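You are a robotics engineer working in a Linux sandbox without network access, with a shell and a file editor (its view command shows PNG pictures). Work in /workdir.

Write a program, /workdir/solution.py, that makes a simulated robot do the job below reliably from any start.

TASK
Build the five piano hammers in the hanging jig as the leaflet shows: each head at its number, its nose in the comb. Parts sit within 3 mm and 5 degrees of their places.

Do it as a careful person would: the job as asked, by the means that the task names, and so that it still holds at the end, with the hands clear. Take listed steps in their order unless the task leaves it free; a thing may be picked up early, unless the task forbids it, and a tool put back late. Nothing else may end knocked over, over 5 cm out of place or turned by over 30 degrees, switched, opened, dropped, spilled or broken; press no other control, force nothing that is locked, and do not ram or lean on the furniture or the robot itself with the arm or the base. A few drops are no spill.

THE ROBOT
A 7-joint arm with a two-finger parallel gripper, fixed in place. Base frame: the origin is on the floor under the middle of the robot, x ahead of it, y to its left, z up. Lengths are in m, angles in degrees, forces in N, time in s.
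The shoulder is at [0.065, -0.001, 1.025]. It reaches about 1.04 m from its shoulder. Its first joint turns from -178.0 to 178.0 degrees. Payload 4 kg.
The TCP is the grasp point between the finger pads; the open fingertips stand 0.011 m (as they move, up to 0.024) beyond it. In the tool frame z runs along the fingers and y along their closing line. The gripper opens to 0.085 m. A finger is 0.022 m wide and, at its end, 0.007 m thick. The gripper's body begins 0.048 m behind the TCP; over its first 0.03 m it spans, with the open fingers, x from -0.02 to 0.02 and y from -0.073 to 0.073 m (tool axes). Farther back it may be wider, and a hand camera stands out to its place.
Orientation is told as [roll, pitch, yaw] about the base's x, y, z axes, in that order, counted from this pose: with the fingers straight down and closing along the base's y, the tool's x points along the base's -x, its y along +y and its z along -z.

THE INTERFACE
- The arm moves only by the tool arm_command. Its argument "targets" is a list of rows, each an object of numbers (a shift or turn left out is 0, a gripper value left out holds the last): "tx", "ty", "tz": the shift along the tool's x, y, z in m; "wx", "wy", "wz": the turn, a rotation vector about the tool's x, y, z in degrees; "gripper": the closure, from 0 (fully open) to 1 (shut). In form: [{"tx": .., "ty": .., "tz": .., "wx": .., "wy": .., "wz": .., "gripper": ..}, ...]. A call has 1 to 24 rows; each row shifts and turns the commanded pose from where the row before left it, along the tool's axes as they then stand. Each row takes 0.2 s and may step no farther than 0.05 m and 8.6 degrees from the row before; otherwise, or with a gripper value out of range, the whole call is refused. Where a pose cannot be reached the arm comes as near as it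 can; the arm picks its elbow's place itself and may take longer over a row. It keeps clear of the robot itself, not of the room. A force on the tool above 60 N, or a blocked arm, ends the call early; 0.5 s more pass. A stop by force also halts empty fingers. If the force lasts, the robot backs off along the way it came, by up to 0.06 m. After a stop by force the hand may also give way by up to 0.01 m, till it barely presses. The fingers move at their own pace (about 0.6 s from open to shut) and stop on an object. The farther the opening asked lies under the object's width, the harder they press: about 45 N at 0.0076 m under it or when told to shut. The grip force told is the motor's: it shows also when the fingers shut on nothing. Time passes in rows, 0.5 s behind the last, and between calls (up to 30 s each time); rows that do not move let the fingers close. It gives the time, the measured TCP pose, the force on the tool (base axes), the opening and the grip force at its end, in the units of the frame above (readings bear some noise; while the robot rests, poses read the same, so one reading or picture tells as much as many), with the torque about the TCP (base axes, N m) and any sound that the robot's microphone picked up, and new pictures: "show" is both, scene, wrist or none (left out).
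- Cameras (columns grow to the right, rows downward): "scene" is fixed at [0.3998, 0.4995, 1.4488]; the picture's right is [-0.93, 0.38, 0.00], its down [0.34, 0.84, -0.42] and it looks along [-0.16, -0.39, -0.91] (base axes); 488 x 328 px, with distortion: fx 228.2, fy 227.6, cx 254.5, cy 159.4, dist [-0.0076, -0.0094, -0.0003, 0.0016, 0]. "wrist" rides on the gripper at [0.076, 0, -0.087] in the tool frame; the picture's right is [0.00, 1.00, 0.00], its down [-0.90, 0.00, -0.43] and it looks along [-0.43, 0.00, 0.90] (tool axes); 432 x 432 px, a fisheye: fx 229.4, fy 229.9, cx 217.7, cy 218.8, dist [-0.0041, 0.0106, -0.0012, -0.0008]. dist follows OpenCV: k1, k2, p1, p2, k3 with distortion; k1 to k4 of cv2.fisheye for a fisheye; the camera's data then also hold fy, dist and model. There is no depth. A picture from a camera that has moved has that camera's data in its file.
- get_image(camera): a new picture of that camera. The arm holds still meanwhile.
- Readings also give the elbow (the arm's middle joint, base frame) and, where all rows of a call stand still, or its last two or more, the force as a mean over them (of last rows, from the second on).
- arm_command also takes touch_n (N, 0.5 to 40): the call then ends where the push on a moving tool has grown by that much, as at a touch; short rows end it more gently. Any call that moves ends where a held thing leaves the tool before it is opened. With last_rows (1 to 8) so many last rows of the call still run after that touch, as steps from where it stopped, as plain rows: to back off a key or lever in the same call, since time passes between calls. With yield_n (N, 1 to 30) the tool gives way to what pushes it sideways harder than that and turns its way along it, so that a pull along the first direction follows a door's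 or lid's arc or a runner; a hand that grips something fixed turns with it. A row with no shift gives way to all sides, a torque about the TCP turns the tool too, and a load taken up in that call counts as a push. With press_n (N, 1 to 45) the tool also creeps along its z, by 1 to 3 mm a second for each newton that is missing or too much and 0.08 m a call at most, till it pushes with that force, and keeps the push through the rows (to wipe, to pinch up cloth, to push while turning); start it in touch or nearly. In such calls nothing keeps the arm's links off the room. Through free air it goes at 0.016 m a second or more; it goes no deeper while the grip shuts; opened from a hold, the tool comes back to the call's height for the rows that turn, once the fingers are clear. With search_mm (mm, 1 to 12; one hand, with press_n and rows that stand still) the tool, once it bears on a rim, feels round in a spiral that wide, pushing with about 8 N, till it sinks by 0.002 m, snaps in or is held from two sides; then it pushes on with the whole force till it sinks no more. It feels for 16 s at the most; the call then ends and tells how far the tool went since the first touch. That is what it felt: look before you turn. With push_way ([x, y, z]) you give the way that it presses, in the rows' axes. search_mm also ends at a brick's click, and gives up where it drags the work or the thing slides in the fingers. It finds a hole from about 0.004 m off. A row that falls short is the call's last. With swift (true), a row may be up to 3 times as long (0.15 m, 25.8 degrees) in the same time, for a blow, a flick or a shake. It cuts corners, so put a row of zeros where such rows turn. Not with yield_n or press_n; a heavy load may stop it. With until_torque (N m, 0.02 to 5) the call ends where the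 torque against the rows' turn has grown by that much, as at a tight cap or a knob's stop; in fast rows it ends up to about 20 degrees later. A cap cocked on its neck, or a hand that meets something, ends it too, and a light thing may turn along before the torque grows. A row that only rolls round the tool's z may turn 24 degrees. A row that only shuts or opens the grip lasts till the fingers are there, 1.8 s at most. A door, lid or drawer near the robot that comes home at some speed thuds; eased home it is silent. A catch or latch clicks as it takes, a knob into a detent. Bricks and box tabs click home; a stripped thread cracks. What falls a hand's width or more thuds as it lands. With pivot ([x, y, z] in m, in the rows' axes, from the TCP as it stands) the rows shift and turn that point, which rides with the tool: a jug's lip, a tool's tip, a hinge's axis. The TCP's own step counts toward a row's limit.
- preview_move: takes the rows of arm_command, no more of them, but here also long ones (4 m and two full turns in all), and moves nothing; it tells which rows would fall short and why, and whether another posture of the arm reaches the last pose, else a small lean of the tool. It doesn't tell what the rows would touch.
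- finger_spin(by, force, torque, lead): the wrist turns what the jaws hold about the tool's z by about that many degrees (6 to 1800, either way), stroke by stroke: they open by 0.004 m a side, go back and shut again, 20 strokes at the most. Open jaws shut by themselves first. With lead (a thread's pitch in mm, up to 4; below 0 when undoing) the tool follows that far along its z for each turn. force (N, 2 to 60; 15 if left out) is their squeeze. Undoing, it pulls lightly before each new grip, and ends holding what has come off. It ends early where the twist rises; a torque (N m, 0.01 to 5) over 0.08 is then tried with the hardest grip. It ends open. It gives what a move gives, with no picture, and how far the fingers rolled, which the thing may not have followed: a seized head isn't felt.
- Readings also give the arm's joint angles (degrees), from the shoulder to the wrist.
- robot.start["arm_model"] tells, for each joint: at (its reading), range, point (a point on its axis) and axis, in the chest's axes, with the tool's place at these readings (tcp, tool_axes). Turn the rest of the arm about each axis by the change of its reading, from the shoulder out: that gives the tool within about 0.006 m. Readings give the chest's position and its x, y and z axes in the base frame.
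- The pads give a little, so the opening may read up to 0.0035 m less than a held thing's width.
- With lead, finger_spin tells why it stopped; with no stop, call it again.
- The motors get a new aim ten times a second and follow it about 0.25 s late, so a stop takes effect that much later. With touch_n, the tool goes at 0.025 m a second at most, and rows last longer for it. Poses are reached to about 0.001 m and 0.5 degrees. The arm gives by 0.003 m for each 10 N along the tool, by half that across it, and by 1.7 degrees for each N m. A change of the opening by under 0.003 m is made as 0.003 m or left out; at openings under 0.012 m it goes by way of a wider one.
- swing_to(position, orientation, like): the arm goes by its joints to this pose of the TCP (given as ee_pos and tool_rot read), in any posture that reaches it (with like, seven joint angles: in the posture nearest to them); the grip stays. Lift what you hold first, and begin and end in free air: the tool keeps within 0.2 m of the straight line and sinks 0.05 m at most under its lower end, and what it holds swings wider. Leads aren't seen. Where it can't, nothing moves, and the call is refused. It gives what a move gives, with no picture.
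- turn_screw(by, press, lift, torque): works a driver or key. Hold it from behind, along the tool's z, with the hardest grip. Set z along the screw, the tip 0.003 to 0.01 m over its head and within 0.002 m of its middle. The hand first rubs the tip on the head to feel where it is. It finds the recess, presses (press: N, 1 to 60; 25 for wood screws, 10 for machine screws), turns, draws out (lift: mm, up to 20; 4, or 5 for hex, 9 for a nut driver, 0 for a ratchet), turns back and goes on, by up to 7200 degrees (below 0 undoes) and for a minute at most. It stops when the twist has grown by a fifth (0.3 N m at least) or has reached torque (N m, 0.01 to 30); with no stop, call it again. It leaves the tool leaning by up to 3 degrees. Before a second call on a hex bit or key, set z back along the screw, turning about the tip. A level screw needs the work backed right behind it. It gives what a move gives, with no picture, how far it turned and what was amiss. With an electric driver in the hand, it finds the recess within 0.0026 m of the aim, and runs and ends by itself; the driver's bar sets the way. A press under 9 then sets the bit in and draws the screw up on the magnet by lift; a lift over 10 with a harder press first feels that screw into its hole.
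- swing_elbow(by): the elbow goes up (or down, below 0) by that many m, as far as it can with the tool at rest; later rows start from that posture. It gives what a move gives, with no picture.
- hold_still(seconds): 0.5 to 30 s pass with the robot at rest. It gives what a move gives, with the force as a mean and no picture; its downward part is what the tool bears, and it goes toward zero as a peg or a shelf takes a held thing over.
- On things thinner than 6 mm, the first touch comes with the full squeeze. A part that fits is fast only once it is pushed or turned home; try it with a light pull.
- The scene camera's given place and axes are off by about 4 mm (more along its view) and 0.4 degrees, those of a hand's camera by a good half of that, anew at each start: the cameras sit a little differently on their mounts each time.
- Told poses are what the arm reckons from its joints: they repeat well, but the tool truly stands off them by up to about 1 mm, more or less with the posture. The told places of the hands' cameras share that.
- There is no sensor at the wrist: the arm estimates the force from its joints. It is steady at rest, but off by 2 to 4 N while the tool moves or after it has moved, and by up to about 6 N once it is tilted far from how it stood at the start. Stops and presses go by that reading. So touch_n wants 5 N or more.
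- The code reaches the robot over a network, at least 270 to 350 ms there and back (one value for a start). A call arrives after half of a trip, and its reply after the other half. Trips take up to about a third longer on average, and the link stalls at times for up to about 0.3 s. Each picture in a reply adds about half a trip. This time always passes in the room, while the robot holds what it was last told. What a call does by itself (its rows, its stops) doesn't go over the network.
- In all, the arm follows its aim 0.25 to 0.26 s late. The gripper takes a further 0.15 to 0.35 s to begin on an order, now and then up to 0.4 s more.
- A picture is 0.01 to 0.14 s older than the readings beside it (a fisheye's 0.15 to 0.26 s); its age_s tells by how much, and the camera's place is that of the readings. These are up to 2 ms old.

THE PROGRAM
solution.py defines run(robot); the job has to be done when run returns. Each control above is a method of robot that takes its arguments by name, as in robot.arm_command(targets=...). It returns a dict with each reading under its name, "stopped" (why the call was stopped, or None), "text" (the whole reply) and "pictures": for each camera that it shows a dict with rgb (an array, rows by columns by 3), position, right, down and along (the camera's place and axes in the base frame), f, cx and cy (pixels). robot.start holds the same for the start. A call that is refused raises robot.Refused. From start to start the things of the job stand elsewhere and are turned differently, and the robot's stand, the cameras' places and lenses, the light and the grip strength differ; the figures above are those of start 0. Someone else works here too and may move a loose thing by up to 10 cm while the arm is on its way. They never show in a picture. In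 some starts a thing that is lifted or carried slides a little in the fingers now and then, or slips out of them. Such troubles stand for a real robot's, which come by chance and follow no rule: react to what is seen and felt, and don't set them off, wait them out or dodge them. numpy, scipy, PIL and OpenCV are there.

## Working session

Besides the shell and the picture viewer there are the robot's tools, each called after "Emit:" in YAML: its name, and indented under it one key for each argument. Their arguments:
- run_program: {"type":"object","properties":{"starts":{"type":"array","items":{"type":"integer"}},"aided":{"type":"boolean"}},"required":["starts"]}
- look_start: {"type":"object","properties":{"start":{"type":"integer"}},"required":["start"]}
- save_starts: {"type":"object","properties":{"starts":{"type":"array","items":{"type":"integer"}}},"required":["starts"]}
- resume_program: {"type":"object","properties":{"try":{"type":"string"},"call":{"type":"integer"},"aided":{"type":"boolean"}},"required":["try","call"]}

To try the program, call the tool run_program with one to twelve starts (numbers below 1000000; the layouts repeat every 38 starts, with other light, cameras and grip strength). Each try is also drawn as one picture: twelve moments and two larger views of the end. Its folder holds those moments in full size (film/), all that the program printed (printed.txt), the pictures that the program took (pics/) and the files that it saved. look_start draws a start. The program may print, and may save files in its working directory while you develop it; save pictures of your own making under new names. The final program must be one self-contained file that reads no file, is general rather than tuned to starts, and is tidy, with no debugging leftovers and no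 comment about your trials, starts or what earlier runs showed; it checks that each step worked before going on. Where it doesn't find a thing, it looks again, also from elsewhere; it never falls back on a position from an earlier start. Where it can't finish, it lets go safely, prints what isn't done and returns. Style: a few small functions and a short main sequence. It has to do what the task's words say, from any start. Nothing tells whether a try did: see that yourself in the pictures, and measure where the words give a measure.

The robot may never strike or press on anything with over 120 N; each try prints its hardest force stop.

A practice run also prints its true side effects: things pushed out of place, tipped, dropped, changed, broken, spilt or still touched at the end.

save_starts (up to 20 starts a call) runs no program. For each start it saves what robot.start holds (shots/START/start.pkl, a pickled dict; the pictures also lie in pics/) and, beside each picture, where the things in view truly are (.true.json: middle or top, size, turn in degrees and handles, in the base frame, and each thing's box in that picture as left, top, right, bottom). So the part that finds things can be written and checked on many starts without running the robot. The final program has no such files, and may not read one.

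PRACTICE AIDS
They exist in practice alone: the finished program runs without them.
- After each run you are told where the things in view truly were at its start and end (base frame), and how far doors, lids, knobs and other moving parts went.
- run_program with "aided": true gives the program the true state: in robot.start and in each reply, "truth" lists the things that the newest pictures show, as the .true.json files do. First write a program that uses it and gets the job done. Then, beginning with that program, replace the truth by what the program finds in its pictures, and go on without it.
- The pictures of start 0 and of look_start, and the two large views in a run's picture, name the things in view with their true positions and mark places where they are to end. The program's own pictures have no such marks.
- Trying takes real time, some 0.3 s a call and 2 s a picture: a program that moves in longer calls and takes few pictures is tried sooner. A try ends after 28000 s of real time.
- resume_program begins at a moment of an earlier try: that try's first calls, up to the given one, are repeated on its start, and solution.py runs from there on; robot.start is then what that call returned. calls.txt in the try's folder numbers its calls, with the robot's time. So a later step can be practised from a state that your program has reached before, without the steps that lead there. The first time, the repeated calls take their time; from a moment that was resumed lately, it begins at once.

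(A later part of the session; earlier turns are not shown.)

```bash
cd /workdir && ls && wc -l src/*.py && cat build.py && cat src/p1_geometry.py src/p2_models.py
```

```text
_built.py
build.py
cal.py
caljig.py
dev.py
dh.pkl
ed.py
findjig.py
fitlib.py
geo.py
jigfit.pkl
jigs.pkl
lib0.py
lib1.py
m0.pkl
models_param.py
mont.py
pics
prep.pkl
prep.py
rep.py
runs
sheet.py
shots
solution.py
src
start0
t_find.py
t_jig.py
t_plan.py
truths.py
up.py
v
  200 src/p1_geometry.py
   94 src/p2_models.py
  319 src/p3_vision.py
  138 src/p4_arm.py
  177 src/p5_plan.py
  191 src/p6_bench.py
  258 src/p7_job.py
 1377 total
"""build.py [final | extra.py]: concatenates src into solution.py"""
import glob,sys
src=''.join(open(f).read() for f in sorted(glob.glob('/workdir/src/p*.py')))
if sys.argv[1:]==['final']:
    src=''.join(l for l in src.splitlines(True) if not l.rstrip().endswith('#DEV'))
else:
    src+='''

import pickle,time,traceback
_log=open("out.txt","w")
np.set_printoptions(precision=2,suppress=True,linewidth=170)
_calls=[]
def note(*a): _log.write("[%d] "%len(_calls)+" ".join(map(str,a))+"\\n");_log.flush()
def print(*a): note("PRINT",*a)
class Recorder:
    def __init__(s,robot): s.robot=robot;s.start=robot.start;s.Refused=robot.Refused;s.f=open("calls.pkl","wb");pickle.dump(("start",{},robot.start),s.f)
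    def __getattr__(s,name):
        def call(**k):
            _calls.append(name)
            try: r=getattr(s.robot,name)(**k)
            except s.Refused as e: pickle.dump((name,k,str(e)),s.f);s.f.flush();raise
            pickle.dump((name,k,r),s.f);s.f.flush();return r
        return call
'''+''.join(open(f).read() for f in sys.argv[1:])+'''
_run=run
def run(robot):
    try: _run(Recorder(robot))
    except Exception: note(traceback.format_exc())
    note("END cpu %.0f"%time.process_time())
'''
open('/workdir/solution.py','w').write(src)
"""Build five piano hammers in the hanging jig: butts, then shanks, then heads.

Things are modelled as convex prisms and found in the wrist camera's pictures by
their colours and edges. Lengths are in mm and angles in degrees; a pose is a
4 x 4 matrix, in the base frame unless said otherwise.
"""
from dataclasses import dataclass
from functools import cached_property, lru_cache
from itertools import compress, product

import cv2
import numpy as np
from numpy.linalg import inv, norm
from scipy.spatial import KDTree
from scipy.spatial.transform import Rotation

# ---------------------------------------------------------------- poses

UP = np.array([0.0, 0.0, 1.0])
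TABLE_HEIGHT = 740.0
rng = np.random.default_rng(0)


def frame(place, axes):
    place = np.asarray(place, float)
    T = np.zeros(np.broadcast_shapes(place.shape[:-1], axes.shape[:-2]) + (4, 4))
    T[..., :3, :3], T[..., :3, 3], T[..., 3, 3] = axes, place, 1
    return T


def pose(x=0, y=0, z=0, roll=0, pitch=0, yaw=0):
    return frame([x, y, z], Rotation.from_euler("xyz", [roll, pitch, yaw], degrees=True).as_matrix())


def twist(step):
    """The pose for a shift and a rotation vector, six numbers in all."""
    step = np.asarray(step, float)
    turn = Rotation.from_rotvec(step[..., 3:].reshape(-1, 3), degrees=True).as_matrix()
    return frame(step[..., :3], turn.reshape(step.shape[:-1] + (3, 3)))


def difference(A, B):
    """The shift and rotation vector from pose A to pose B, in A's axes."""
    D = inv(A) @ B
    return np.r_[D[:3, 3], Rotation.from_matrix(D[:3, :3]).as_rotvec(degrees=True)]


def turned(T, vectors):
    return vectors @ np.swapaxes(T[..., :3, :3], -1, -2)


def placed(T, points):
    return turned(T, points) + T[..., None, :3, 3]


def shifted(T, shift):
    return frame(T[..., :3, 3] + shift, T[..., :3, :3])


def unit(vectors):
    return vectors / np.maximum(norm(vectors, axis=-1, keepdims=True), 1e-9)


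def tilt(T):
    return np.degrees(np.arccos(np.clip(T[..., 2, 2], -1, 1)))


def heading(T):
    return np.degrees(np.arctan2(T[1, 0], T[0, 0]))


def lattice(*ranges):
    return np.stack(np.meshgrid(*ranges, indexing="ij"), -1).reshape(-1, len(ranges))


def middles(length, step):
    """The middles of equal pieces no longer than step, as fractions of the length."""
    count = max(1, int(np.ceil(length / step)))
    return (np.arange(count) + 0.5) / count


# ---------------------------------------------------------------- solids

class Prism:
    """A convex outline drawn out along one axis."""

    def __init__(self, material, axis, span, outline):
        outline = np.array(outline, float)
        self.material = material
        self.low, self.high = (np.insert(outline, axis, end, 1) for end in sorted(span))
        self.corners = np.vstack([self.low, self.high])
        self.axis = np.eye(3)[axis]
        self.sides = np.roll(self.low, -1, 0) - self.low
        walls = unit(np.cross(self.sides, self.axis))
        self.walls = walls * np.sign(walls[0] @ (self.low[0] - self.low.mean(0)))
        self.normals = np.vstack([self.walls, -self.axis, self.axis])
        self.offsets = (self.corners @ self.normals.T).max(0)

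    def gap(self, points):
        """How far the points lie outside (inside: below zero)."""
        return (self.normals @ points.T - self.offsets[:, None]).max(0)

    def entry(self, origin, rays):
        """How far the rays from the origin go before they meet the prism."""
        pace = self.normals @ rays.T + 1e-12
        reach = (self.offsets - self.normals @ origin)[:, None] / pace
        near = np.where(pace < 0, reach, 0).max(0)
        far = np.where(pace > 0, reach, np.inf).min(0)
        return np.where((near < far) & (near > 0), near, np.inf)

    def faces(self, step):
        """Patches of the surface: place, normal, area and material."""
        rise = self.high[0] - self.low[0]
        for start, side, wall in zip(self.low, self.sides, self.walls):
            cells = lattice(middles(norm(side), step), middles(norm(rise), step))
            for a, b in cells:
                yield *(start + a * side + b * rise), *wall, norm(side) * norm(rise) / len(cells), self.material
        first, size = self.low.min(0), np.ptp(self.low, axis=0)
        cells = first + size * lattice(*(middles(length, step) for length in size))
        cells = cells[self.gap(cells) < 1e-6]
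        area = norm(np.cross(self.low - first, self.sides).sum(0)) / 2 / len(cells)
        for cell in cells:
            yield *cell, *-self.axis, area, self.material
            yield *(cell + rise), *self.axis, area, self.material

    def edges(self, step):
        """Points on the edges: place, direction and the normals of the two faces."""
        for i, (low, high, side, wall) in enumerate(zip(self.low, self.high, self.sides, self.walls)):
            for start, run, other in ((low, side, -self.axis), (high, side, self.axis),
                                      (low, high - low, self.walls[i - 1])):
                for part in middles(norm(run), step) if norm(run) > 0.5 else ():
                    yield start + part * run, unit(run), wall, other


def box(material, x, y, z):
    return Prism(material, 2, z, [(x[0], y[0]), (x[1], y[0]), (x[1], y[1]), (x[0], y[1])])


def oval(middle, a, b, count=12):
    angle = np.linspace(0, 2 * np.pi, count, endpoint=False)
    return np.c_[middle[0] + a * np.cos(angle), middle[1] + b * np.sin(angle)]


def rod(material, axis, span, middle, radius):
    return Prism(material, axis, span, oval(middle, radius, radius))


def mirrored(half):
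    """An outline that is the same on both sides of its first axis."""
    return list(half) + [(a, -b) for a, b in half[::-1] if b]


class Shape:
    """A rigid body of prisms, sampled at the given step and looked for by the materials that mark it."""

    def __init__(self, name, step, prisms, marks=(), least_colour=0.4, least_edges=0.55):
        self.name, self.step, self.prisms = name, step, prisms
        self.marks, self.least_colour, self.least_edges = marks, least_colour, least_edges
        self.corners = np.vstack([prism.corners for prism in prisms])
        self.middle = (self.corners.min(0) + self.corners.max(0)) / 2

    def gap(self, points):
        return np.min([prism.gap(points) for prism in self.prisms], 0)

    def entry(self, origin, rays):
        return np.min([prism.entry(origin, rays) for prism in self.prisms], 0)

    @cached_property
    def faces(self):
        rows = np.array([row for prism in self.prisms for row in prism.faces(self.step)])
        return rows[self.gap(rows[:, :3] + 0.02 * rows[:, 3:6]) > 0].astype(np.float32)

    @cached_property
    def edges(self):
        rows = np.array([row for prism in self.prisms for row in prism.edges(self.step)])
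        return rows[self.gap(rows[:, 0]) > -0.02]

    @cached_property
    def cloud(self):
        """Points all over the surface, a few mm apart."""
        points = np.vstack([self.corners, self.edges[:, 0], self.faces[:, :3]])
        return points[np.unique(np.rint(points / 3), axis=0, return_index=True)[1]]


@dataclass(eq=False)
class Thing:
    shape: Shape
    pose: np.ndarray

    @property
    def middle(self):
        return placed(self.pose, self.shape.middle[None])[0]

    def at(self, T):
        return Thing(self.shape, T)

    def gap(self, points):
        return self.shape.gap(placed(inv(self.pose), points))


# ---------------------------------------------------------------- the things

TABLE, WOOD, WALNUT, WHITE, BRASS, DARK, RED, GREEN, BLUE, YELLOW, PURPLE, ANY_COLOUR = range(12)
NUMBERS = (1, 22, 44, 66, 88)
POCKETS = (84, 42, 0, -42, -84)


def jig_shape():
    """Origin on the table under the middle pocket, x toward the comb, y toward number 1."""
    prisms = [box(WOOD, (-50, 94.5), (-130, 130), (0, 12)),
              box(WALNUT, (-20, 20), (-110, 110), (11, 28)),
              box(WOOD, (62.5, 84.5), (-110, 110), (138, 162))]
    prisms += [box(WOOD, (62.5, 84.5), (95.5 * side, 110 * side), (11, 139)) for side in (-1, 1)]
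    tooth = np.array([(50, 9.3), (50.5, 12), (63, 9.3), (63, 6.6)])
    for y in POCKETS:
        prisms += [box(DARK, (-12, 12), (y - 7, y + 7), (27, 28.1)),
                   box(WHITE, (-42, -27), (y - 13.4, y + 13.4), (11, 12.1))]
        prisms += [Prism(BRASS, 2, (138, 162), tooth * (1, side) + (0, y)) for side in (-1, 1)]
    return Shape("jig", 10, prisms, [WALNUT, WOOD], 0.55, 0.5)


def head_shape(number, colour, height):
    """Origin in the bore at half height, x toward the nose, z toward the label."""
    arc = np.radians(np.linspace(0, 150, 11))
    felt = list(zip(36.2 + 23.5 * np.cos(arc), (height / 2 - 0.2) * np.sin(arc)))
    underfelt = list(zip(31.6 + 18.4 * np.cos(arc), (3.4 + 0.215 * height) * np.sin(arc)))
    return Shape(f"head {number}", 4, [
        Prism(WHITE, 1, (-5.2, 5.2), mirrored(felt)),
        Prism(colour, 1, (-5.25, 5.25), mirrored(underfelt)),
        Prism(WALNUT, 1, (-5.3, 5.3), mirrored([(-17.5, 4), (-11.7, 7), (19.3, 7), (40.6, 0)])),
        box(WHITE, (-10.1, 6.3), (-5.2, 5.2), (6, 7.3)),
        box(colour, (8.4, 15.3), (-5.2, 5.2), (6, 7.3)),
        rod(DARK, 2, (-7.1, -6), (0, 0), 3)], [colour, WHITE, WALNUT], 0.25, 0.62)


JIG = jig_shape()
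HEADS = [head_shape(number, RED + k, height) for k, (number, height) in enumerate(zip(NUMBERS, (40, 34, 28, 22, 17)))]
# A butt's origin is in its foot under the bore; its catcher points along -x.
BUTT = Shape("butt", 4, [
    Prism(WOOD, 1, (-6, 6), [(-11, 0), (11, 0), (11, 31.5), (7, 36), (-7, 36), (-11, 31.5)]),
    Prism(WOOD, 1, (-5, 5), [(-10, 13), (-14.7, 17), (-14.7, 22.5), (-10, 26)]),
    rod(WOOD, 0, (-30, -10), (0, 29), 2.1),
    box(WOOD, (-37, -29), (-5, 5), (22, 36)),
    rod(DARK, 2, (35, 36.1), (0, 0), 2.9)], [WOOD])
SHANK = Shape("shank", 6, [rod(WOOD, 2, (0, 115), (0, 0), 2.85)], [WOOD], -0.2)
BLOCK = Shape("shank block", 8, [box(WALNUT, (-20, 20), (-100, 100), (0, 28))], [WALNUT])
BOARD = Shape("peg board", 10, [box(WOOD, (-50, 50), (-110, 110), (0, 14))] + [
    rod(WOOD, 2, span, (-20.3, y), radius) for y in range(-88, 89, 44) for span, radius in (((13, 32), 5.7), ((31, 42), 2.4))], [WOOD], 0.4, 0.35)
LEAFLET = Shape("leaflet", 20, [Prism(WHITE, 1, (-210, 210), [(-96.5, 0), (96.5, 0), (0, 265)])], [WHITE], 0.15, 0)
PARTS = [BUTT, SHANK, *HEADS]


def lowest(shape, poses):
    """How high above the table the shape is at these poses."""
    return (poses[..., 2, :3] @ shape.corners.T).min(-1) + poses[..., 2, 3] - TABLE_HEIGHT


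def stances(shape):
    """The ways in which a thing can rest on the table."""
    if shape is SHANK:
        return [pose(pitch=90)]
    if shape is BUTT:
        return [np.eye(4), pose(roll=90), pose(roll=-90), pose(pitch=90), pose(roll=180)]
    if shape in HEADS:
        slope = np.degrees(np.arctan((shape.corners[:, 2].max() - 7) / 48))
        return [pose(pitch=-slope), pose(roll=90), pose(roll=-90), pose(roll=180, pitch=-slope)]
    return [np.eye(4)]


def fingertip(opening):
    """How far the fingertips stand beyond the TCP."""
    return np.sqrt(57.5 ** 2 - (opening / 2 - 5.7) ** 2) - 33


@lru_cache
def hand_shape(opening):
    """The gripper with its camera and the wrist, in the tool frame."""
    inner, tip = opening / 2, fingertip(opening)
    knuckle = (63 + opening / 8.5, -58 - opening / 4)
    prisms = [box(DARK, (-20, 20), (-30, 30), (-80, -58)),
              rod(DARK, 2, (-350, -72), (0, 0), 39),
              box(DARK, (-55, -30), (-25, 25), (-122, -84)),
              box(DARK, (62, 96), (-15, 15), (-118, -85)),
              box(DARK, (30, 78), (-46, 46), (-165, -118))]
    pad = [(inner, tip), (inner + 7.5, tip), (inner + 7.5, tip - 40), (inner, tip - 40)]
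    back = [(inner + 7, tip - 16), (inner + 17, tip - 40), (inner + 7, tip - 40)]
    link = [(inner + 1, tip - 39), (inner + 14, tip - 39), (inner + 14, tip - 51), (20, -82), (6, -78)]
    crank = [(inner + 7, tip - 40), (inner + 18, tip - 37), (inner + 33, tip - 48), knuckle, (knuckle[0], -96), (15, -80)]
    for side in (-1, 1):
        for width, outline in ((11, pad), (9, back), (20, link), (13, crank)):
            prisms.append(Prism(DARK, 0, (-width, width), np.multiply(outline, (side, 1))))
    return Shape("hand", 10, prisms)
```

```bash
cd /workdir && cat src/p3_vision.py
```

```text
# ---------------------------------------------------------------- seeing

# Each material's colour relative to the table's, and how much its hue and its brightness vary.
PALETTE = np.array([
    (1.00, 1.00, 1.00, 0.03, 0.28), (1.42, 1.17, 0.83, 0.08, 0.35), (0.85, 0.59, 0.43, 0.09, 0.40),
    (1.57, 1.49, 1.35, 0.05, 0.35), (0.85, 0.57, 0.18, 0.20, 0.45), (0.36, 0.31, 0.25, 0.15, 0.45),
    (1.30, 0.36, 0.37, 0.13, 0.35), (0.43, 0.82, 0.50, 0.13, 0.40), (0.40, 0.50, 0.90, 0.14, 0.40),
    (1.55, 1.12, 0.35, 0.16, 0.40), (0.92, 0.50, 1.00, 0.13, 0.40)], np.float32)
ODD_COLOUR = -4.0
# How far a fit may shift and turn a thing, along and about its own axes.
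FLAT = np.array([5, 5, 0.01, 0.01, 0.01, 5])
FREE = np.array([5.0, 5, 5, 5, 5, 5])


@lru_cache
def pixel_rays(size, focal, centre, distortion):
    """The direction of each pixel of a fisheye camera, in the camera's axes."""
    offset = (lattice(*map(np.arange, size))[:, ::-1] - centre) / focal
    angle = radius = norm(offset, axis=1)
    for _ in range(5):
        angle = radius / (1 + np.polyval([*distortion[::-1], 0], angle ** 2))
    return np.c_[unit(offset) * np.sin(angle)[:, None], np.cos(angle)].reshape(*size, 3)


class View:
    """A wrist picture with the camera's pose and the hand as it stood."""

    def __init__(self, picture, mount, hand):
        axes = np.transpose([picture["right"], picture["down"], picture["along"]])
        self.told = frame(np.multiply(picture["position"], 1000), Rotation.from_matrix(axes).as_matrix())
        self.pose, self.hand = self.told @ mount, hand
        self.focal, self.centre = (picture["f"], picture["fy"]), (picture["cx"], picture["cy"])
        self.distortion = tuple(map(float, picture["dist"][:4]))
        self.image = cv2.GaussianBlur(picture["rgb"].astype(np.float32), (0, 0), 0.6)
        self.size = self.image.shape[:2]
        self.rays = pixel_rays(self.size, self.focal, self.centre, self.distortion)

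    def lens(self, points):
        """The pixels of points given in the camera's frame."""
        x, y, z = np.moveaxis(points, -1, 0)
        radius = np.sqrt(x * x + y * y) + 1e-6
        angle = np.arctan2(radius, z)
        square, (k1, k2, k3, k4) = np.minimum(angle * angle, 1.7), self.distortion
        scale = angle * (1 + square * (k1 + square * (k2 + square * (k3 + square * k4)))) / radius
        return np.stack([x * scale * self.focal[0] + self.centre[0], y * scale * self.focal[1] + self.centre[1]], -1)

    def project(self, points):
        return self.lens(placed(inv(self.pose), points))

    def index(self, pixels):
        whole = np.rint(pixels).astype(np.int32)
        return np.clip(whole[..., 1], 0, self.size[0] - 1), np.clip(whole[..., 0], 0, self.size[1] - 1)

    @cached_property
    def sink(self):
        """How steeply each pixel looks down."""
        return -self.rays @ self.pose[2, :3]

    def table_tone(self):
        """The colour of the grey that fills most of the view below."""
        pixels = self.image[(self.sink > 0.7) & (self.image[..., 1] > 70)]
        hues, tone = np.log((pixels + 8) / (pixels[:, 1:2] + 8)), np.float32([137, 140, 138])
        for window in (0.16, 0.07, 0.04):
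            grey = (abs(hues - np.log((tone + 8) / (tone[1] + 8))) < window).all(1)
            tone = np.median(pixels[grey], 0) if grey.sum() > 500 else tone
        return tone

    @cached_property
    def colours(self):
        """How likely each pixel's colour is for each material, as a logarithm."""
        channels = np.moveaxis(self.image, -1, 0).copy()
        seen, burnt, tone = np.log(channels + 8), channels > 247, self.table_tone()
        maps = []
        for *colour, hue, light in PALETTE:
            ratio = seen - np.log(tone * colour + 8)[:, None, None]
            shade = np.where(burnt.any(0), ratio.max(0), ratio.mean(0))
            miss = (((ratio - shade) * ~burnt) ** 2).sum(0)
            likeness = np.exp(-np.minimum(miss / hue ** 2 + (shade / light) ** 2, 40) / 2) * (0.1 / hue) ** 2
            maps.append(np.log(likeness + np.float32(np.exp(ODD_COLOUR))))
        return np.array(maps + [np.max(maps, 0)])


class Sight:
    """A view set against the things already known, to look for one more in it."""

    def __init__(self, view, known):
        self.view = view
        self.depth = (view.pose[2, 3] - TABLE_HEIGHT) / np.maximum(view.sink, 0.05)
        self.depth[view.rays[..., 2] < 0.53] = 0
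        self.depth[:2] = self.depth[-2:] = self.depth[:, :2] = self.depth[:, -2:] = 0
        self.material = np.full(view.size, TABLE)
        for thing in [view.hand, *known]:
            self.paint(thing)

    def paint(self, thing):
        """Enter a thing in the distance and the material expected at each pixel."""
        view = self.view
        camera = inv(thing.pose) @ view.pose
        for prism in thing.shape.prisms:
            if thing is view.hand and prism.corners[:, 2].max() < -80:
                continue
            rows, columns = view.index(view.lens(placed(inv(camera), prism.corners)))
            rim = 2 + max(np.ptp(rows), np.ptp(columns)) // 5
            window = tuple(slice(max(line.min() - rim, 0), line.max() + rim) for line in (rows, columns))
            depth = self.depth[window]
            reach = prism.entry(camera[:3, 3], turned(camera, view.rays[window].reshape(-1, 3))).reshape(depth.shape)
            self.material[window][reach < depth] = ANY_COLOUR if thing.shape is LEAFLET else prism.material
            np.minimum(depth, reach, out=depth)

    def evidence(self, points, material):
        """How much better the material explains the pixels of points (in the camera's frame)
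        than the known things do, from -1 to 1, and whether the points are in sight."""
        where, colours = self.view.index(self.view.lens(points)), self.view.colours
        gain = np.clip((colours[(material, *where)] - colours[(self.material[where], *where)]) / 3, -1, 1)
        return gain, np.einsum("...i,...i", points, points) < (self.depth[where] + 4) ** 2

    def sees(self, points):
        return self.evidence(placed(inv(self.view.pose), points), TABLE)[1]

    def votes(self, spots, shape):
        """How well the picture shows the shape's first mark at the spots, and the others close by."""
        colours = self.view.colours
        gains = np.clip((colours[list(shape.marks)] - np.take_along_axis(colours, self.material[None], 0)) / 3, -0.3, 1)
        gains = [cv2.blur(gain, (3, 3)) for gain in gains]
        if shape in HEADS:
            gains[0] -= 2 * cv2.blur(np.maximum(gains[0], 0), (61, 61))
        if len(gains) > 1:
            gains = [cv2.dilate(gain, np.ones((size, size))) for gain, size in zip(gains, (5, 21, 41))]
        return np.min(gains, 0)[self.view.index(self.view.project(spots))], self.sees(spots)

    def colour_match(self, faces, poses):
        """For each pose: the evidence summed over the visible faces, and their area in pixels."""
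        local = (inv(self.view.pose) @ poses).astype(np.float32)
        points = placed(local, faces[:, :3])
        facing = -np.einsum("...i,...i", turned(local, faces[:, 3:6]), points)
        gain, visible = self.evidence(points, faces[:, 7].astype(int))
        area = np.maximum(facing, 0) * visible * faces[:, 6] * self.view.focal[0] ** 2 / np.einsum("...i,...i", points, points) ** 1.5
        return np.array([(gain * area).sum(-1), area.sum(-1)])

    def outline(self, thing):
        """The thing's visible edge points (in its own frame), their pixels and the directions across them."""
        edges, view = thing.shape.edges, self.view
        eye = (inv(thing.pose) @ view.pose)[:3, 3]
        one, other = (((edges[:, 0] - eye) * edges[:, side]).sum(1) < 0 for side in (2, 3))
        edges = edges[(one != other) | (one & ((edges[:, 2] * edges[:, 3]).sum(1) < 0.8))]
        rays = edges[:, 0] + 0.1 * (edges[:, 2] + edges[:, 3]) - eye
        pixels = view.project(placed(thing.pose, edges[:, 0]))
        along = view.project(placed(thing.pose, edges[:, 0] + edges[:, 1])) - pixels
        distance = norm(rays, axis=1)
        clear = (thing.shape.entry(eye, unit(rays)) > distance - 0.05) & (norm(along, axis=1) > 0.2)
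        for nearby in ((0, 0), (1, 1), (1, -1), (-1, 1), (-1, -1)):
            clear &= distance < self.depth[view.index(pixels + nearby)] + 8
        return edges[clear, 0], pixels[clear], unit(along[clear])[:, ::-1] * (1, -1)

    def edge_match(self, thing, reach):
        """For each visible edge point: the nearest edge in the picture, within reach pixels, and its weight."""
        points, pixels, across = self.outline(thing)
        if not len(points):
            return points, pixels, across, np.zeros(0)
        offsets = np.arange(-reach - 0.75, reach + 0.8, 0.25)
        profile = 0
        for aside in (-1, 0, 1):
            spots = (pixels + aside * across[:, ::-1] * (1, -1))[:, None] + across[:, None] * offsets[:, None]
            profile = profile + cv2.remap(self.view.image, spots.astype(np.float32), None, cv2.INTER_CUBIC) / 3
        slope = norm(profile[:, 4:] - profile[:, :-4], axis=2)
        before, peak, after, offsets = slope[:, :-2], slope[:, 1:-1], slope[:, 2:], offsets[3:-3]
        merit = np.where((peak >= before) & (peak > after), np.sqrt(peak) * np.exp(-0.85 * (offsets / reach) ** 2), 0)
        best = np.arange(len(points)), merit.argmax(1)
        offset = offsets[best[1]] + (before - after)[best] / np.minimum((before - 2 * peak + after)[best], -1e-6) / 8
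        weight = np.minimum(peak[best] / 30, 1) * (merit[best] > 0) * (peak[best] > 6)
        return points, pixels + across * np.where(weight > 0, offset, 0)[:, None], across, weight


def least_squares(misses, start, leeway, scale):
    """A robust Gauss-Newton step for values that lie within about leeway of zero."""
    first = misses(start)
    slopes = np.transpose([(misses(start + step) - first) / 0.01 for step in np.eye(len(start)) * 0.01])
    change = np.zeros(len(start))
    for _ in range(6):
        weighted = slopes.T * 2 / (1 + ((first + slopes @ change) / scale) ** 2)
        change = -np.linalg.solve(weighted @ slopes + np.diag(leeway ** -2.0), weighted @ first + start / leeway ** 2)
    return start + change


def fit_edges(thing, sights, leeway, reaches=(3, 2, 1.5, 1.5)):
    """The thing moved so that its edges lie on the pictures'. Six more leeways also correct the views' camera."""
    leeway, values = np.array(leeway, float), np.zeros(len(leeway))
    cameras = [sight.view.pose for sight in sights]

    def misses(values):
        T, mount, out = thing.pose @ twist(values[:6]), twist(values[6:]) if len(values) > 6 else np.eye(4), []
        for sight, camera, (points, pixels, across, weight) in zip(sights, cameras, matches):
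            sight.view.pose = camera @ mount
            out.append(((sight.view.project(placed(T, points)) - pixels) * across).sum(1) * weight)
        return np.concatenate(out)

    for reach in reaches:
        matches = [sight.edge_match(thing.at(thing.pose @ twist(values[:6])), reach) for sight in sights]
        values = least_squares(misses, values, leeway, 0.25 * reach)
        misses(values)
    return thing.at(thing.pose @ twist(values[:6]))


def edge_support(thing, sights):
    """The share of the thing's visible edge points that lie on an edge in the pictures."""
    hits = []
    for sight in sights:
        points, pixels, _, weight = sight.edge_match(thing, 2)
        hits += list((weight > 0.3) & (norm(sight.view.project(placed(thing.pose, points)) - pixels, axis=1) < 0.8))
    return sum(hits) / (len(hits) + 5)


def colour_support(thing, sights):
    gain, area = sum(sight.colour_match(thing.shape.faces, thing.pose) for sight in sights)
    return gain / (area + 20)


def fit_colours(shape, poses, sights, spread, keep=8, axes=np.eye(3)):
    """Improve the best of the poses by ever smaller random steps along and about the axes, judged by colour."""
    faces = shape.faces[rng.permutation(len(shape.faces))[:450 if shape in PARTS else 250]]

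    def merit(poses):
        gain, area = sum(sight.colour_match(faces, poses) for sight in sights)
        return gain - 0.03 * np.maximum(-1.5 - lowest(shape, poses), 0) * area

    merits = merit(poses)
    for done in np.linspace(0, 1, 12):
        poses = poses[np.argsort(-merits)[:max(2, round(keep * (1 - done)))], None]
        steps = rng.normal(size=(len(poses), 24, 6)) * spread * 0.15 ** done * rng.random((len(poses), 24, 1))
        steps[:, 0] = 0
        pivots = frame(placed(poses, shape.middle[None])[..., 0, :], axes)
        young = pivots @ twist(steps) @ inv(pivots) @ poses
        merits = merit(young.reshape(-1, 4, 4)).reshape(len(poses), -1)
        poses, merits = young[np.arange(len(poses)), merits.argmax(1)], merits.max(1)
    return Thing(shape, poses[merits.argmax()])


def head_colour(thing, sights):
    """Which of the five colours a head's band and underfelt show."""
    faces = thing.shape.faces[thing.shape.faces[:, 7] >= RED]
    gains = [sum(sight.colour_match(np.c_[faces[:, :7], np.full(len(faces), colour)], thing.pose)[0] for sight in sights)
             for colour in range(RED, PURPLE + 1)]
    return RED + np.argmax(gains)


def borne_out(thing, sights):
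    """Whether the pictures show the thing where it is said to be."""
    colour, edges = colour_support(thing, sights), edge_support(thing, sights)
    note("   fit", thing.shape.name, thing.middle.round(), "tilt %.0f colour %.2f edges %.2f views %d" % (tilt(thing.pose), colour, edges, len(sights)))  #DEV
    if thing.shape in HEADS and head_colour(thing, sights) != thing.shape.marks[0]:
        return False
    return colour > thing.shape.least_colour and edges > thing.shape.least_edges


def stands_upright(thing):
    return tilt(thing.pose) < 0.1 and abs(lowest(thing.shape, thing.pose)) < 0.1


def guesses(shape, spots, on_table):
    """Poses that put some of the shape's first mark at the spots: resting on the table, or else leaning any way."""
    count, ways = len(spots), np.array(stances(shape))
    turns = rng.normal(size=(count, 3)) * (0 if on_table else 12)
    turns[:, 2] = rng.uniform(-180, 180, count)
    axes = Rotation.from_euler("xyz", turns, degrees=True).as_matrix() @ ways[rng.integers(-1, len(ways), count).clip(0), :3, :3]
    own = rng.choice(shape.faces[shape.faces[:, 7] == shape.marks[0], :3], count)
    poses = frame(spots + rng.normal(size=(count, 3)) * 3 - (axes @ own[..., None])[..., 0], axes)
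    return shifted(poses, -np.outer(lowest(shape, poses) * on_table, UP))


def fit_part(shape, spot, sights):
    """The part of this shape at the spot, resting on the table or else any way up; None if there is none."""
    spots = np.tile(spot, (1000, 1))
    best = fit_colours(shape, guesses(shape, spots, True), sights, (5, 5, 0, 0, 0, 15))
    best = fit_edges(best, sights, FLAT if stands_upright(best) else FREE / 3)
    if edge_support(best, sights) < 0.75:
        free = fit_edges(fit_colours(shape, guesses(shape, spots, False), sights, (5, 5, 5, 17, 17, 17)), sights, FREE)
        best = free if edge_support(free, sights) > edge_support(best, sights) + 0.05 else best
    return best if borne_out(best, sights) else None


def poll(shape, sights, spots):
    """How well the views agree that the shape's colours are at each spot, and which views see which spot."""
    gain, visible = np.swapaxes([sight.votes(spots, shape) for sight in sights], 0, 1)
    return (gain * visible).sum(0) / (visible.sum(0) + 1), visible


def find_fixture(shape, sights, spots):
    """A large thing that stands on the table, or None."""
    chances = np.maximum(poll(shape, sights, spots)[0], 0.001) ** 2
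    spread, fits = np.array([np.ptp(shape.corners) / 12] * 2 + [0, 0, 0, 12]), []
    while len(fits) < 4 and not any(edge_support(fit, sights) > 0.7 for fit in fits):
        poses = guesses(shape, rng.choice(spots, 3000, p=chances / chances.sum()), True)
        fits.append(fit_edges(fit_colours(shape, poses, sights, spread, keep=20), sights, FLAT, (6, 4, 3, 2, 2)))
    best = max(fits, key=lambda fit: colour_support(fit, sights) + edge_support(fit, sights))
    return best if borne_out(best, sights) else None


def find_parts(shape, sights, spots, count):
    """Up to count parts of the shape, tried at the spots where most views show its colours."""
    found, tried, votes = [], np.zeros(len(spots), bool), None
    for _ in range(count + 11):
        if len(found) >= count:
            break
        if votes is None:
            votes, visible = poll(shape, sights, spots)
        best = np.where(tried, -1, votes).argmax()
        if votes[best] < 0.04:
            break
        tried |= norm(spots[:, :2] - spots[best, :2], axis=1) < 14
        near = sorted(compress(sights, visible[:, best]), key=lambda sight: norm(sight.view.pose[:3, 3] - spots[best]))
        part = fit_part(shape, spots[best], near[:4])
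        if part:
            found.append(part)
            votes = None
            for sight in sights:
                sight.paint(part)
    return found
```

```bash
cd /workdir && cat src/p4_arm.py src/p5_plan.py
```

```text
# ---------------------------------------------------------------- the arm

FINGERS_DOWN = pose(pitch=180)
FULL_OPENING = 85


class Setback(Exception):
    """A step did not go as planned."""


class Linkage:
    """The arm's seven joints, as the robot describes them; angles are in radians here."""

    SPARE = np.radians([20, 10, 20, 8, 25, 10, 35])
    CENTRING = np.array([0, 0, 1, 0, 0.5, 0, 0])

    def __init__(self, start):
        model = start["arm_model"]
        chest = frame(np.multiply(start["chest position"], 1000), np.transpose(start["chest axes"]))
        tool_axes = Rotation.from_matrix(np.transpose(model["tool_axes"])).as_matrix()
        self.tool = chest @ frame(np.multiply(model["tcp"], 1000), tool_axes)
        self.points = placed(chest, np.multiply(model["point"], 1000))
        self.axes = unit(turned(chest, np.array(model["axis"])))
        self.angles = np.radians(model["at"])
        self.low, self.high = np.radians(model["range"]).T
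        self.base = self.points[0] * (1, 1, 0)

    def forward(self, angles):
        """For each row of angles: the tool's pose, and each joint's place and axis."""
        turn, shift, points, axes = np.tile(np.eye(3), (len(angles), 1, 1)), 0, [], []
        for point, axis, angle in zip(self.points, self.axes, (angles - self.angles).T[..., None, None]):
            points.append(turn @ point + shift)
            axes.append(turn @ axis)
            cross = np.cross(np.eye(3), axis)
            turn = turn @ (np.eye(3) + np.sin(angle) * cross + (1 - np.cos(angle)) * (cross @ cross))
            shift = points[-1] - turn @ point
        return frame(shift, turn) @ self.tool, np.stack(points, 1), np.stack(axes, 1)

    def solve(self, tools, angles):
        """From the given angles on: angles that reach the tool poses, and the strain (huge if out of reach)."""
        for _ in range(35):
            now, points, axes = self.forward(angles)
            turn = Rotation.from_matrix(tools[:, :3, :3] @ now[:, :3, :3].swapaxes(1, 2)).as_rotvec()
            miss = np.c_[0.4 * (tools - now)[:, :3, 3], 100 * turn]
            slopes = np.concatenate([0.4 * np.cross(axes, now[:, None, :3, 3] - points), 100 * axes], 2)
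            beyond = angles - np.clip(angles, self.low + self.SPARE, self.high - self.SPARE)
            stiffness = (beyond != 0) * (1.5 / self.SPARE) ** 2
            strain = ((angles * self.CENTRING) ** 2 + stiffness * beyond ** 2).sum(1) + 10 * (miss ** 2).sum(1)
            normal = slopes @ slopes.swapaxes(1, 2) + (self.CENTRING ** 2 + stiffness + 1)[:, None] * np.eye(7)
            pull = slopes @ miss[..., None] - (angles * self.CENTRING ** 2 + stiffness * beyond)[..., None]
            step = np.linalg.solve(normal, pull)[..., 0]
            angles = np.clip(angles + step / np.maximum(1, abs(step).max(1, keepdims=True) / 0.4), self.low, self.high)
        return angles, strain

    def postures(self, tools, present=None):
        """The easiest angles for each tool pose and their strain; angles near the present ones are preferred."""
        x, y, _ = (tools[:, :3, 3] - self.base).T
        seeds = np.radians([[[0, 30, 0, 95, 0, 60, roll]] for roll in (100, -100)]) + np.outer(np.arctan2(y, x), np.eye(7)[0])
        angles, strain = self.solve(np.tile(tools, (2, 1, 1)), seeds.reshape(-1, 7))
        effort = strain if present is None else strain + 0.2 * abs(angles - present).max(1)
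        best = effort.reshape(2, -1).argmin(0) * len(tools) + np.arange(len(tools))
        return angles[best], strain[best]


class Arm:
    """The robot's controls, with a watch on what the fingers hold."""

    def __init__(self, robot):
        self.robot, self.reading, self.linkage = robot, robot.start, Linkage(robot.start)
        self.mount = np.eye(4)  # the wrist camera's true pose in its told frame
        self.load = None  # the thing in the fingers, in the tool frame

    @property
    def pose(self):
        return pose(*np.multiply(self.reading["ee_pos"], 1000), *self.reading["tool_rot"]) @ FINGERS_DOWN

    @property
    def angles(self):
        return np.radians(self.reading["joint angles"])

    @property
    def opening(self):
        return int(np.clip(round(self.reading["grip_width"] * 1000), 0, FULL_OPENING))

    def order(self, control, **arguments):
        """Give one order; tells whether it ran to its end."""
        try:
            self.reading = control(**arguments)
        except self.robot.Refused as refusal:
            raise Setback(f"a move was refused: {refusal}") from None
        if self.reading["stopped"]: note("  stopped:", self.reading["stopped"])  #DEV
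        if self.load and self.opening < 2:
            self.load, lost = None, self.load
            raise Setback(f"the {lost.shape.name} slipped out of the fingers")
        return not self.reading["stopped"]

    def line(self, goal, step=40, **options):
        """Move straight by what lies between the measured pose and the goal; tells whether nothing stopped it."""
        start = self.pose
        shift, turn = (goal - start)[:3, 3], difference(start, goal)[3:]
        parts = np.linspace(0, 1, int(max(norm(shift) / step, norm(turn) / 8)) + 2)
        poses = shifted(start @ twist(np.outer(parts, [0, 0, 0, *turn])), np.outer(parts, shift))
        steps = [difference(*pair) / (1000, 1000, 1000, 1, 1, 1) for pair in zip(poses, poses[1:])]
        rows = [dict(zip(("tx", "ty", "tz", "wx", "wy", "wz"), step.tolist())) for step in steps]
        rows += [{}] * (2 if "show" in options else 1)
        return all(self.order(self.robot.arm_command, targets=rows[first:first + 24], **options)
                   for first in range(0, len(rows), 24))

    def nudge(self, shift):
        """Shift the commanded pose, whether the tool can follow or not."""
        return self.line(shifted(self.pose, shift), 5)

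    def move(self, goal, **options):
        """Move straight to the goal and make sure that the tool got there."""
        for _ in range(3):
            if not self.line(goal, **options):
                raise Setback(f"the hand was stopped: {self.reading['stopped']}")
            if norm(difference(self.pose, goal)) < 2.5:
                return
            note("  off", difference(self.pose, goal).round(1), self.reading["joint angles"])  #DEV
        raise Setback("a pose could not be reached")

    def swing(self, tool, angles):
        orientation = Rotation.from_matrix((tool @ inv(FINGERS_DOWN))[:3, :3]).as_euler("xyz", degrees=True)
        if not self.order(self.robot.swing_to, position=(tool[:3, 3] / 1000).tolist(),
                          orientation=orientation.tolist(), like=np.degrees(angles).tolist()):
            raise Setback(f"the arm was stopped: {self.reading['stopped']}")

    def grip(self, opening):
        self.load = None
        self.order(self.robot.arm_command, targets=[{"gripper": 1 - opening / FULL_OPENING}, {}, {}])

    def look(self, goal, **options):
        """Move to the goal and take a picture there."""
        self.move(goal, show="wrist", **options)
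        return View(self.reading["pictures"]["wrist"], self.mount, Thing(hand_shape(self.opening), self.pose))


# ---------------------------------------------------------------- planning

@dataclass(eq=False)
class Contact:
    """Two opposite faces of a part that the pads can close on; the pose's y is the closing line."""
    pose: np.ndarray
    width: float
    cost: float = 0


@dataclass(eq=False)
class Reach:
    """How the hand comes down to a part and leaves it: straight up at first, then along a way."""
    cost: float
    part: Thing
    tool: np.ndarray
    opening: int
    way: np.ndarray

    def above(self, height):
        return shifted(self.tool, min(height, STRAIGHT_LIFT) * UP + max(height - STRAIGHT_LIFT, 0) * self.way)

    @property
    def grasp(self):
        return inv(self.part.pose) @ self.tool

    @property
    def hover(self):
        """The height from which on the hand is free."""
        return max(TABLE_HEIGHT + 215 - self.tool[2, 3], 90)


STRAIGHT_LIFT = 30
# A part is fitted by its first contact; the others serve to turn it over.
CONTACTS = {head: [Contact(pose(z=2.6), 10.6), Contact(pose(21.1, yaw=90), 77.2, 1), Contact(pose(roll=90), 14.4, 1),
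                   Contact(pose(36, roll=90), np.ptp(head.corners[:, 2]), 2)] for head in HEADS}
CONTACTS[BUTT] = [Contact(pose(z=26), 12), Contact(pose(-13, 0, 27, yaw=90), 48, 1), Contact(pose(z=18, roll=90), 36, 1)]
CONTACTS[SHANK] = [Contact(pose(z=104), 5.7), Contact(pose(z=57.5), 5.7, 1)]
# Where on the pads a contact may lie: aside from their middle, and back from their ends.
PAD_SPOTS = lattice([0, -3, 3, -5, 5, -7, 7, -9, 9], [8, 5.5, 3.5, 2.3, 1.3])
PAD_COSTS = (PAD_SPOTS[:, 0] / 6) ** 2 + 8 / PAD_SPOTS[:, 1] - 1


def grasps(contact):
    """Tool poses on a contact, in the part's frame: one row for each direction, one column for each pad spot."""
    directions = np.array([pose(pitch=pitch) @ pose(yaw=yaw) for pitch in range(0, 360, 5) for yaw in (0, 180)])
    spots = np.array([pose(-aside, 0, back - fingertip(contact.width)) for aside, back in PAD_SPOTS])
    return contact.pose @ directions[:, None] @ spots


def alike(thing, either_end=False):
    """All poses in which the thing would look as it does: a shank may be spun, and turned end for end."""
    if thing.shape is not SHANK:
        return thing.pose[None]
    level = np.degrees(np.arctan2(thing.pose[2, 1], thing.pose[2, 0])) if 20 < tilt(thing.pose) < 160 else 0
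    ends = [np.eye(4), pose(z=115, pitch=180)][:1 + either_end]
    return np.array([thing.pose @ pose(yaw=level + spin) @ end for spin in range(0, 360, 30) for end in ends])


def resting_poses(shape):
    """The ways to set a part down, with its middle over the origin; the most useful first."""
    turns = [pose(pitch=90), pose(pitch=60)] if shape is SHANK else [np.eye(4), pose(roll=90), pose(roll=-90)]
    poses = [turn @ pose(*-shape.middle) for turn in turns]
    return [shifted(T, -placed(T, shape.corners)[:, 2].min() * UP) for T in poses]


def lean_cost(tools):
    lean = 180 - tilt(tools)
    return np.where(lean < 72, (lean / 30) ** 2, np.inf)


class Space:
    """The free room over the bench, and the ways to take a part through it."""

    def __init__(self, linkage, things, clutter):
        self.linkage = linkage
        self.fixtures = [thing for thing in things if thing.shape not in PARTS]
        self.points = np.vstack([clutter] + [placed(thing.pose, thing.shape.cloud) for thing in things])

    def gap(self, shape, T, points=None):
        """How near the shape at this pose comes to anything, up to 30 mm."""
        local = placed(inv(T), self.points if points is None else points)
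        local = local[(abs(local - shape.middle) < np.ptp(shape.corners, axis=0) / 2 + 30).all(1)]
        corners = placed(T, shape.corners)
        return min(30, lowest(shape, T), shape.gap(local).min(initial=30),
                   *(fixture.gap(corners).min() for fixture in self.fixtures))

    def is_free(self, tools, opening, load, margin):
        """Whether the hand and its load keep the margin at all these tool poses."""
        return all(self.gap(hand_shape(opening), tool) > margin and
                   (not load or self.gap(load.shape, tool @ load.pose) > margin) for tool in tools)

    def reach(self, part, grasp, width):
        """The safest way for the hand to a part that stands so, or None."""
        tool, best = part.pose @ grasp, None
        shut = self.gap(hand_shape(round(width)), tool)
        if shut < 0.8:
            return None
        points = np.vstack([self.points, placed(part.pose, part.shape.cloud)])
        slant = -tool[:3, 2] / max(-tool[2, 2], 0.7)
        ways = [(0, 0), slant[:2], (0.5, 0), (-0.5, 0), (0, 0.5), (0, -0.5)]
        for cost, play, way in sorted((extra + (k > 0) + (k > 1), play, (*way, 1))
                                      for extra, play in ((0, 15), (1, 8)) for k, way in enumerate(ways)):
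            if best and best.cost <= cost:
                break
            reach = Reach(cost, part, tool, min(round(width + play), FULL_OPENING), np.array(way))
            least = 30
            for height in np.arange(0, reach.hover, 10):
                moved = reach.above(height)
                least = min(least, self.gap(hand_shape(reach.opening), moved, points) + 2.5 * (height == 0))
                if least < 2 or height >= STRAIGHT_LIFT and self.gap(part.shape, moved @ inv(grasp)) < 0.5:
                    break
            else:
                reach.cost += (max(6 - least, 0) / 2) ** 2
                best = min(best or reach, reach, key=lambda reach: reach.cost)
        return best

    def best_reach(self, shape, poses, costs, grasp, width, limit=np.inf):
        """The cheapest reach with this grasp to a part at any of the poses, or None."""
        if np.min(costs) >= limit:
            return None
        strain = self.linkage.postures(poses @ grasp)[1]
        costs, best = np.where(strain < 8, costs + strain, np.inf), None
        for k in np.argsort(costs)[:40]:
            if costs[k] >= limit:
                break
            reach = self.reach(Thing(shape, poses[k]), grasp, width)
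            if reach and reach.cost + costs[k] < limit:
                best, limit = reach, reach.cost + costs[k]
                best.cost = limit
        return best

    def placing(self, shape, goals, costs, grasp, width, limit=np.inf):
        """The cheapest reach to set a held part at a goal, raised as the hand needs, the camera toward the robot."""
        tools = goals @ grasp
        rise = max(0, 1.5 - lowest(hand_shape(round(width)), tools[0]))
        outward = (unit(tools[:, :2, 3] - self.linkage.base[:2]) * tools[:, :2, 0]).sum(1)
        return self.best_reach(shape, shifted(goals, rise * UP), costs + 1.5 * (1 + outward), grasp, width, limit)

    def pad_spot(self, tools, start, goal, width):
        """Of one direction's grasps, the one that has most pad on the part and clears what is under it; and its cost."""
        hand, picks = hand_shape(round(width)), start @ tools
        tips = placed(picks, lattice([-11, 11], [-width / 2 - 5, width / 2 + 5], [fingertip(width)])).reshape(-1, 3)
        gaps = np.min([lowest(hand, picks)] + [thing.gap(tips).reshape(-1, 4).min(1) for thing in self.fixtures], 0)
        rise = np.maximum(1.5 - lowest(hand, goal @ tools), 0)
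        costs = np.where((gaps > 1) & (rise < 9), PAD_COSTS + 1 / np.maximum(gaps, 1) + rise / 2, np.inf)
        return tools[costs.argmin()], costs.min()

    def transfer(self, part, contacts, goals, goal_costs, limit):
        """A good contact, pick and placing that take the part to one of the goals, or None."""
        options, starts = [], alike(part, either_end=True)
        for contact in contacts:
            tools = grasps(contact)
            leans = contact.cost + lean_cost(starts[:, None] @ tools[:, 0]) + lean_cost(goals[0] @ tools[:, 0])
            options += [(leans[i, k], contact, starts[i], tools[k]) for i, k in np.argwhere(leans < np.inf)]
        best, patience = None, 8
        for cost, contact, start, tools in sorted(options, key=lambda option: option[0]):
            grasp, spot_cost = self.pad_spot(tools, start, goals[0], contact.width)
            pick = self.best_reach(part.shape, start[None], cost + spot_cost, grasp, contact.width, limit)
            place = pick and self.placing(part.shape, goals, pick.cost + goal_costs, grasp, contact.width, limit)
            if place:
                best, limit = (contact, pick, place), place.cost - 0.2
            patience -= bool(best and pick)
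            if patience == 0 or cost + goal_costs.min() >= limit:
                break
        return best

    def free_places(self, spots, origin):
        """Level frames, turned every way, at the roomiest of the spots near the origin; and what each costs."""
        room = KDTree(self.points[:, :2]).query(spots[:, :2])[0]
        radius = norm(spots[:, :2] - self.linkage.base[:2], axis=1)
        costs = (np.maximum(90 - room, 0) / 15) ** 2 + norm(spots - origin, axis=1) / 200
        costs += ((radius - np.clip(radius, 330, 650)) / 30) ** 2
        best, yaws = np.argsort(costs)[:12], range(0, 360, 30)
        return np.array([pose(*spot, yaw=yaw) for spot in spots[best] for yaw in yaws]), np.repeat(costs[best], len(yaws))
```

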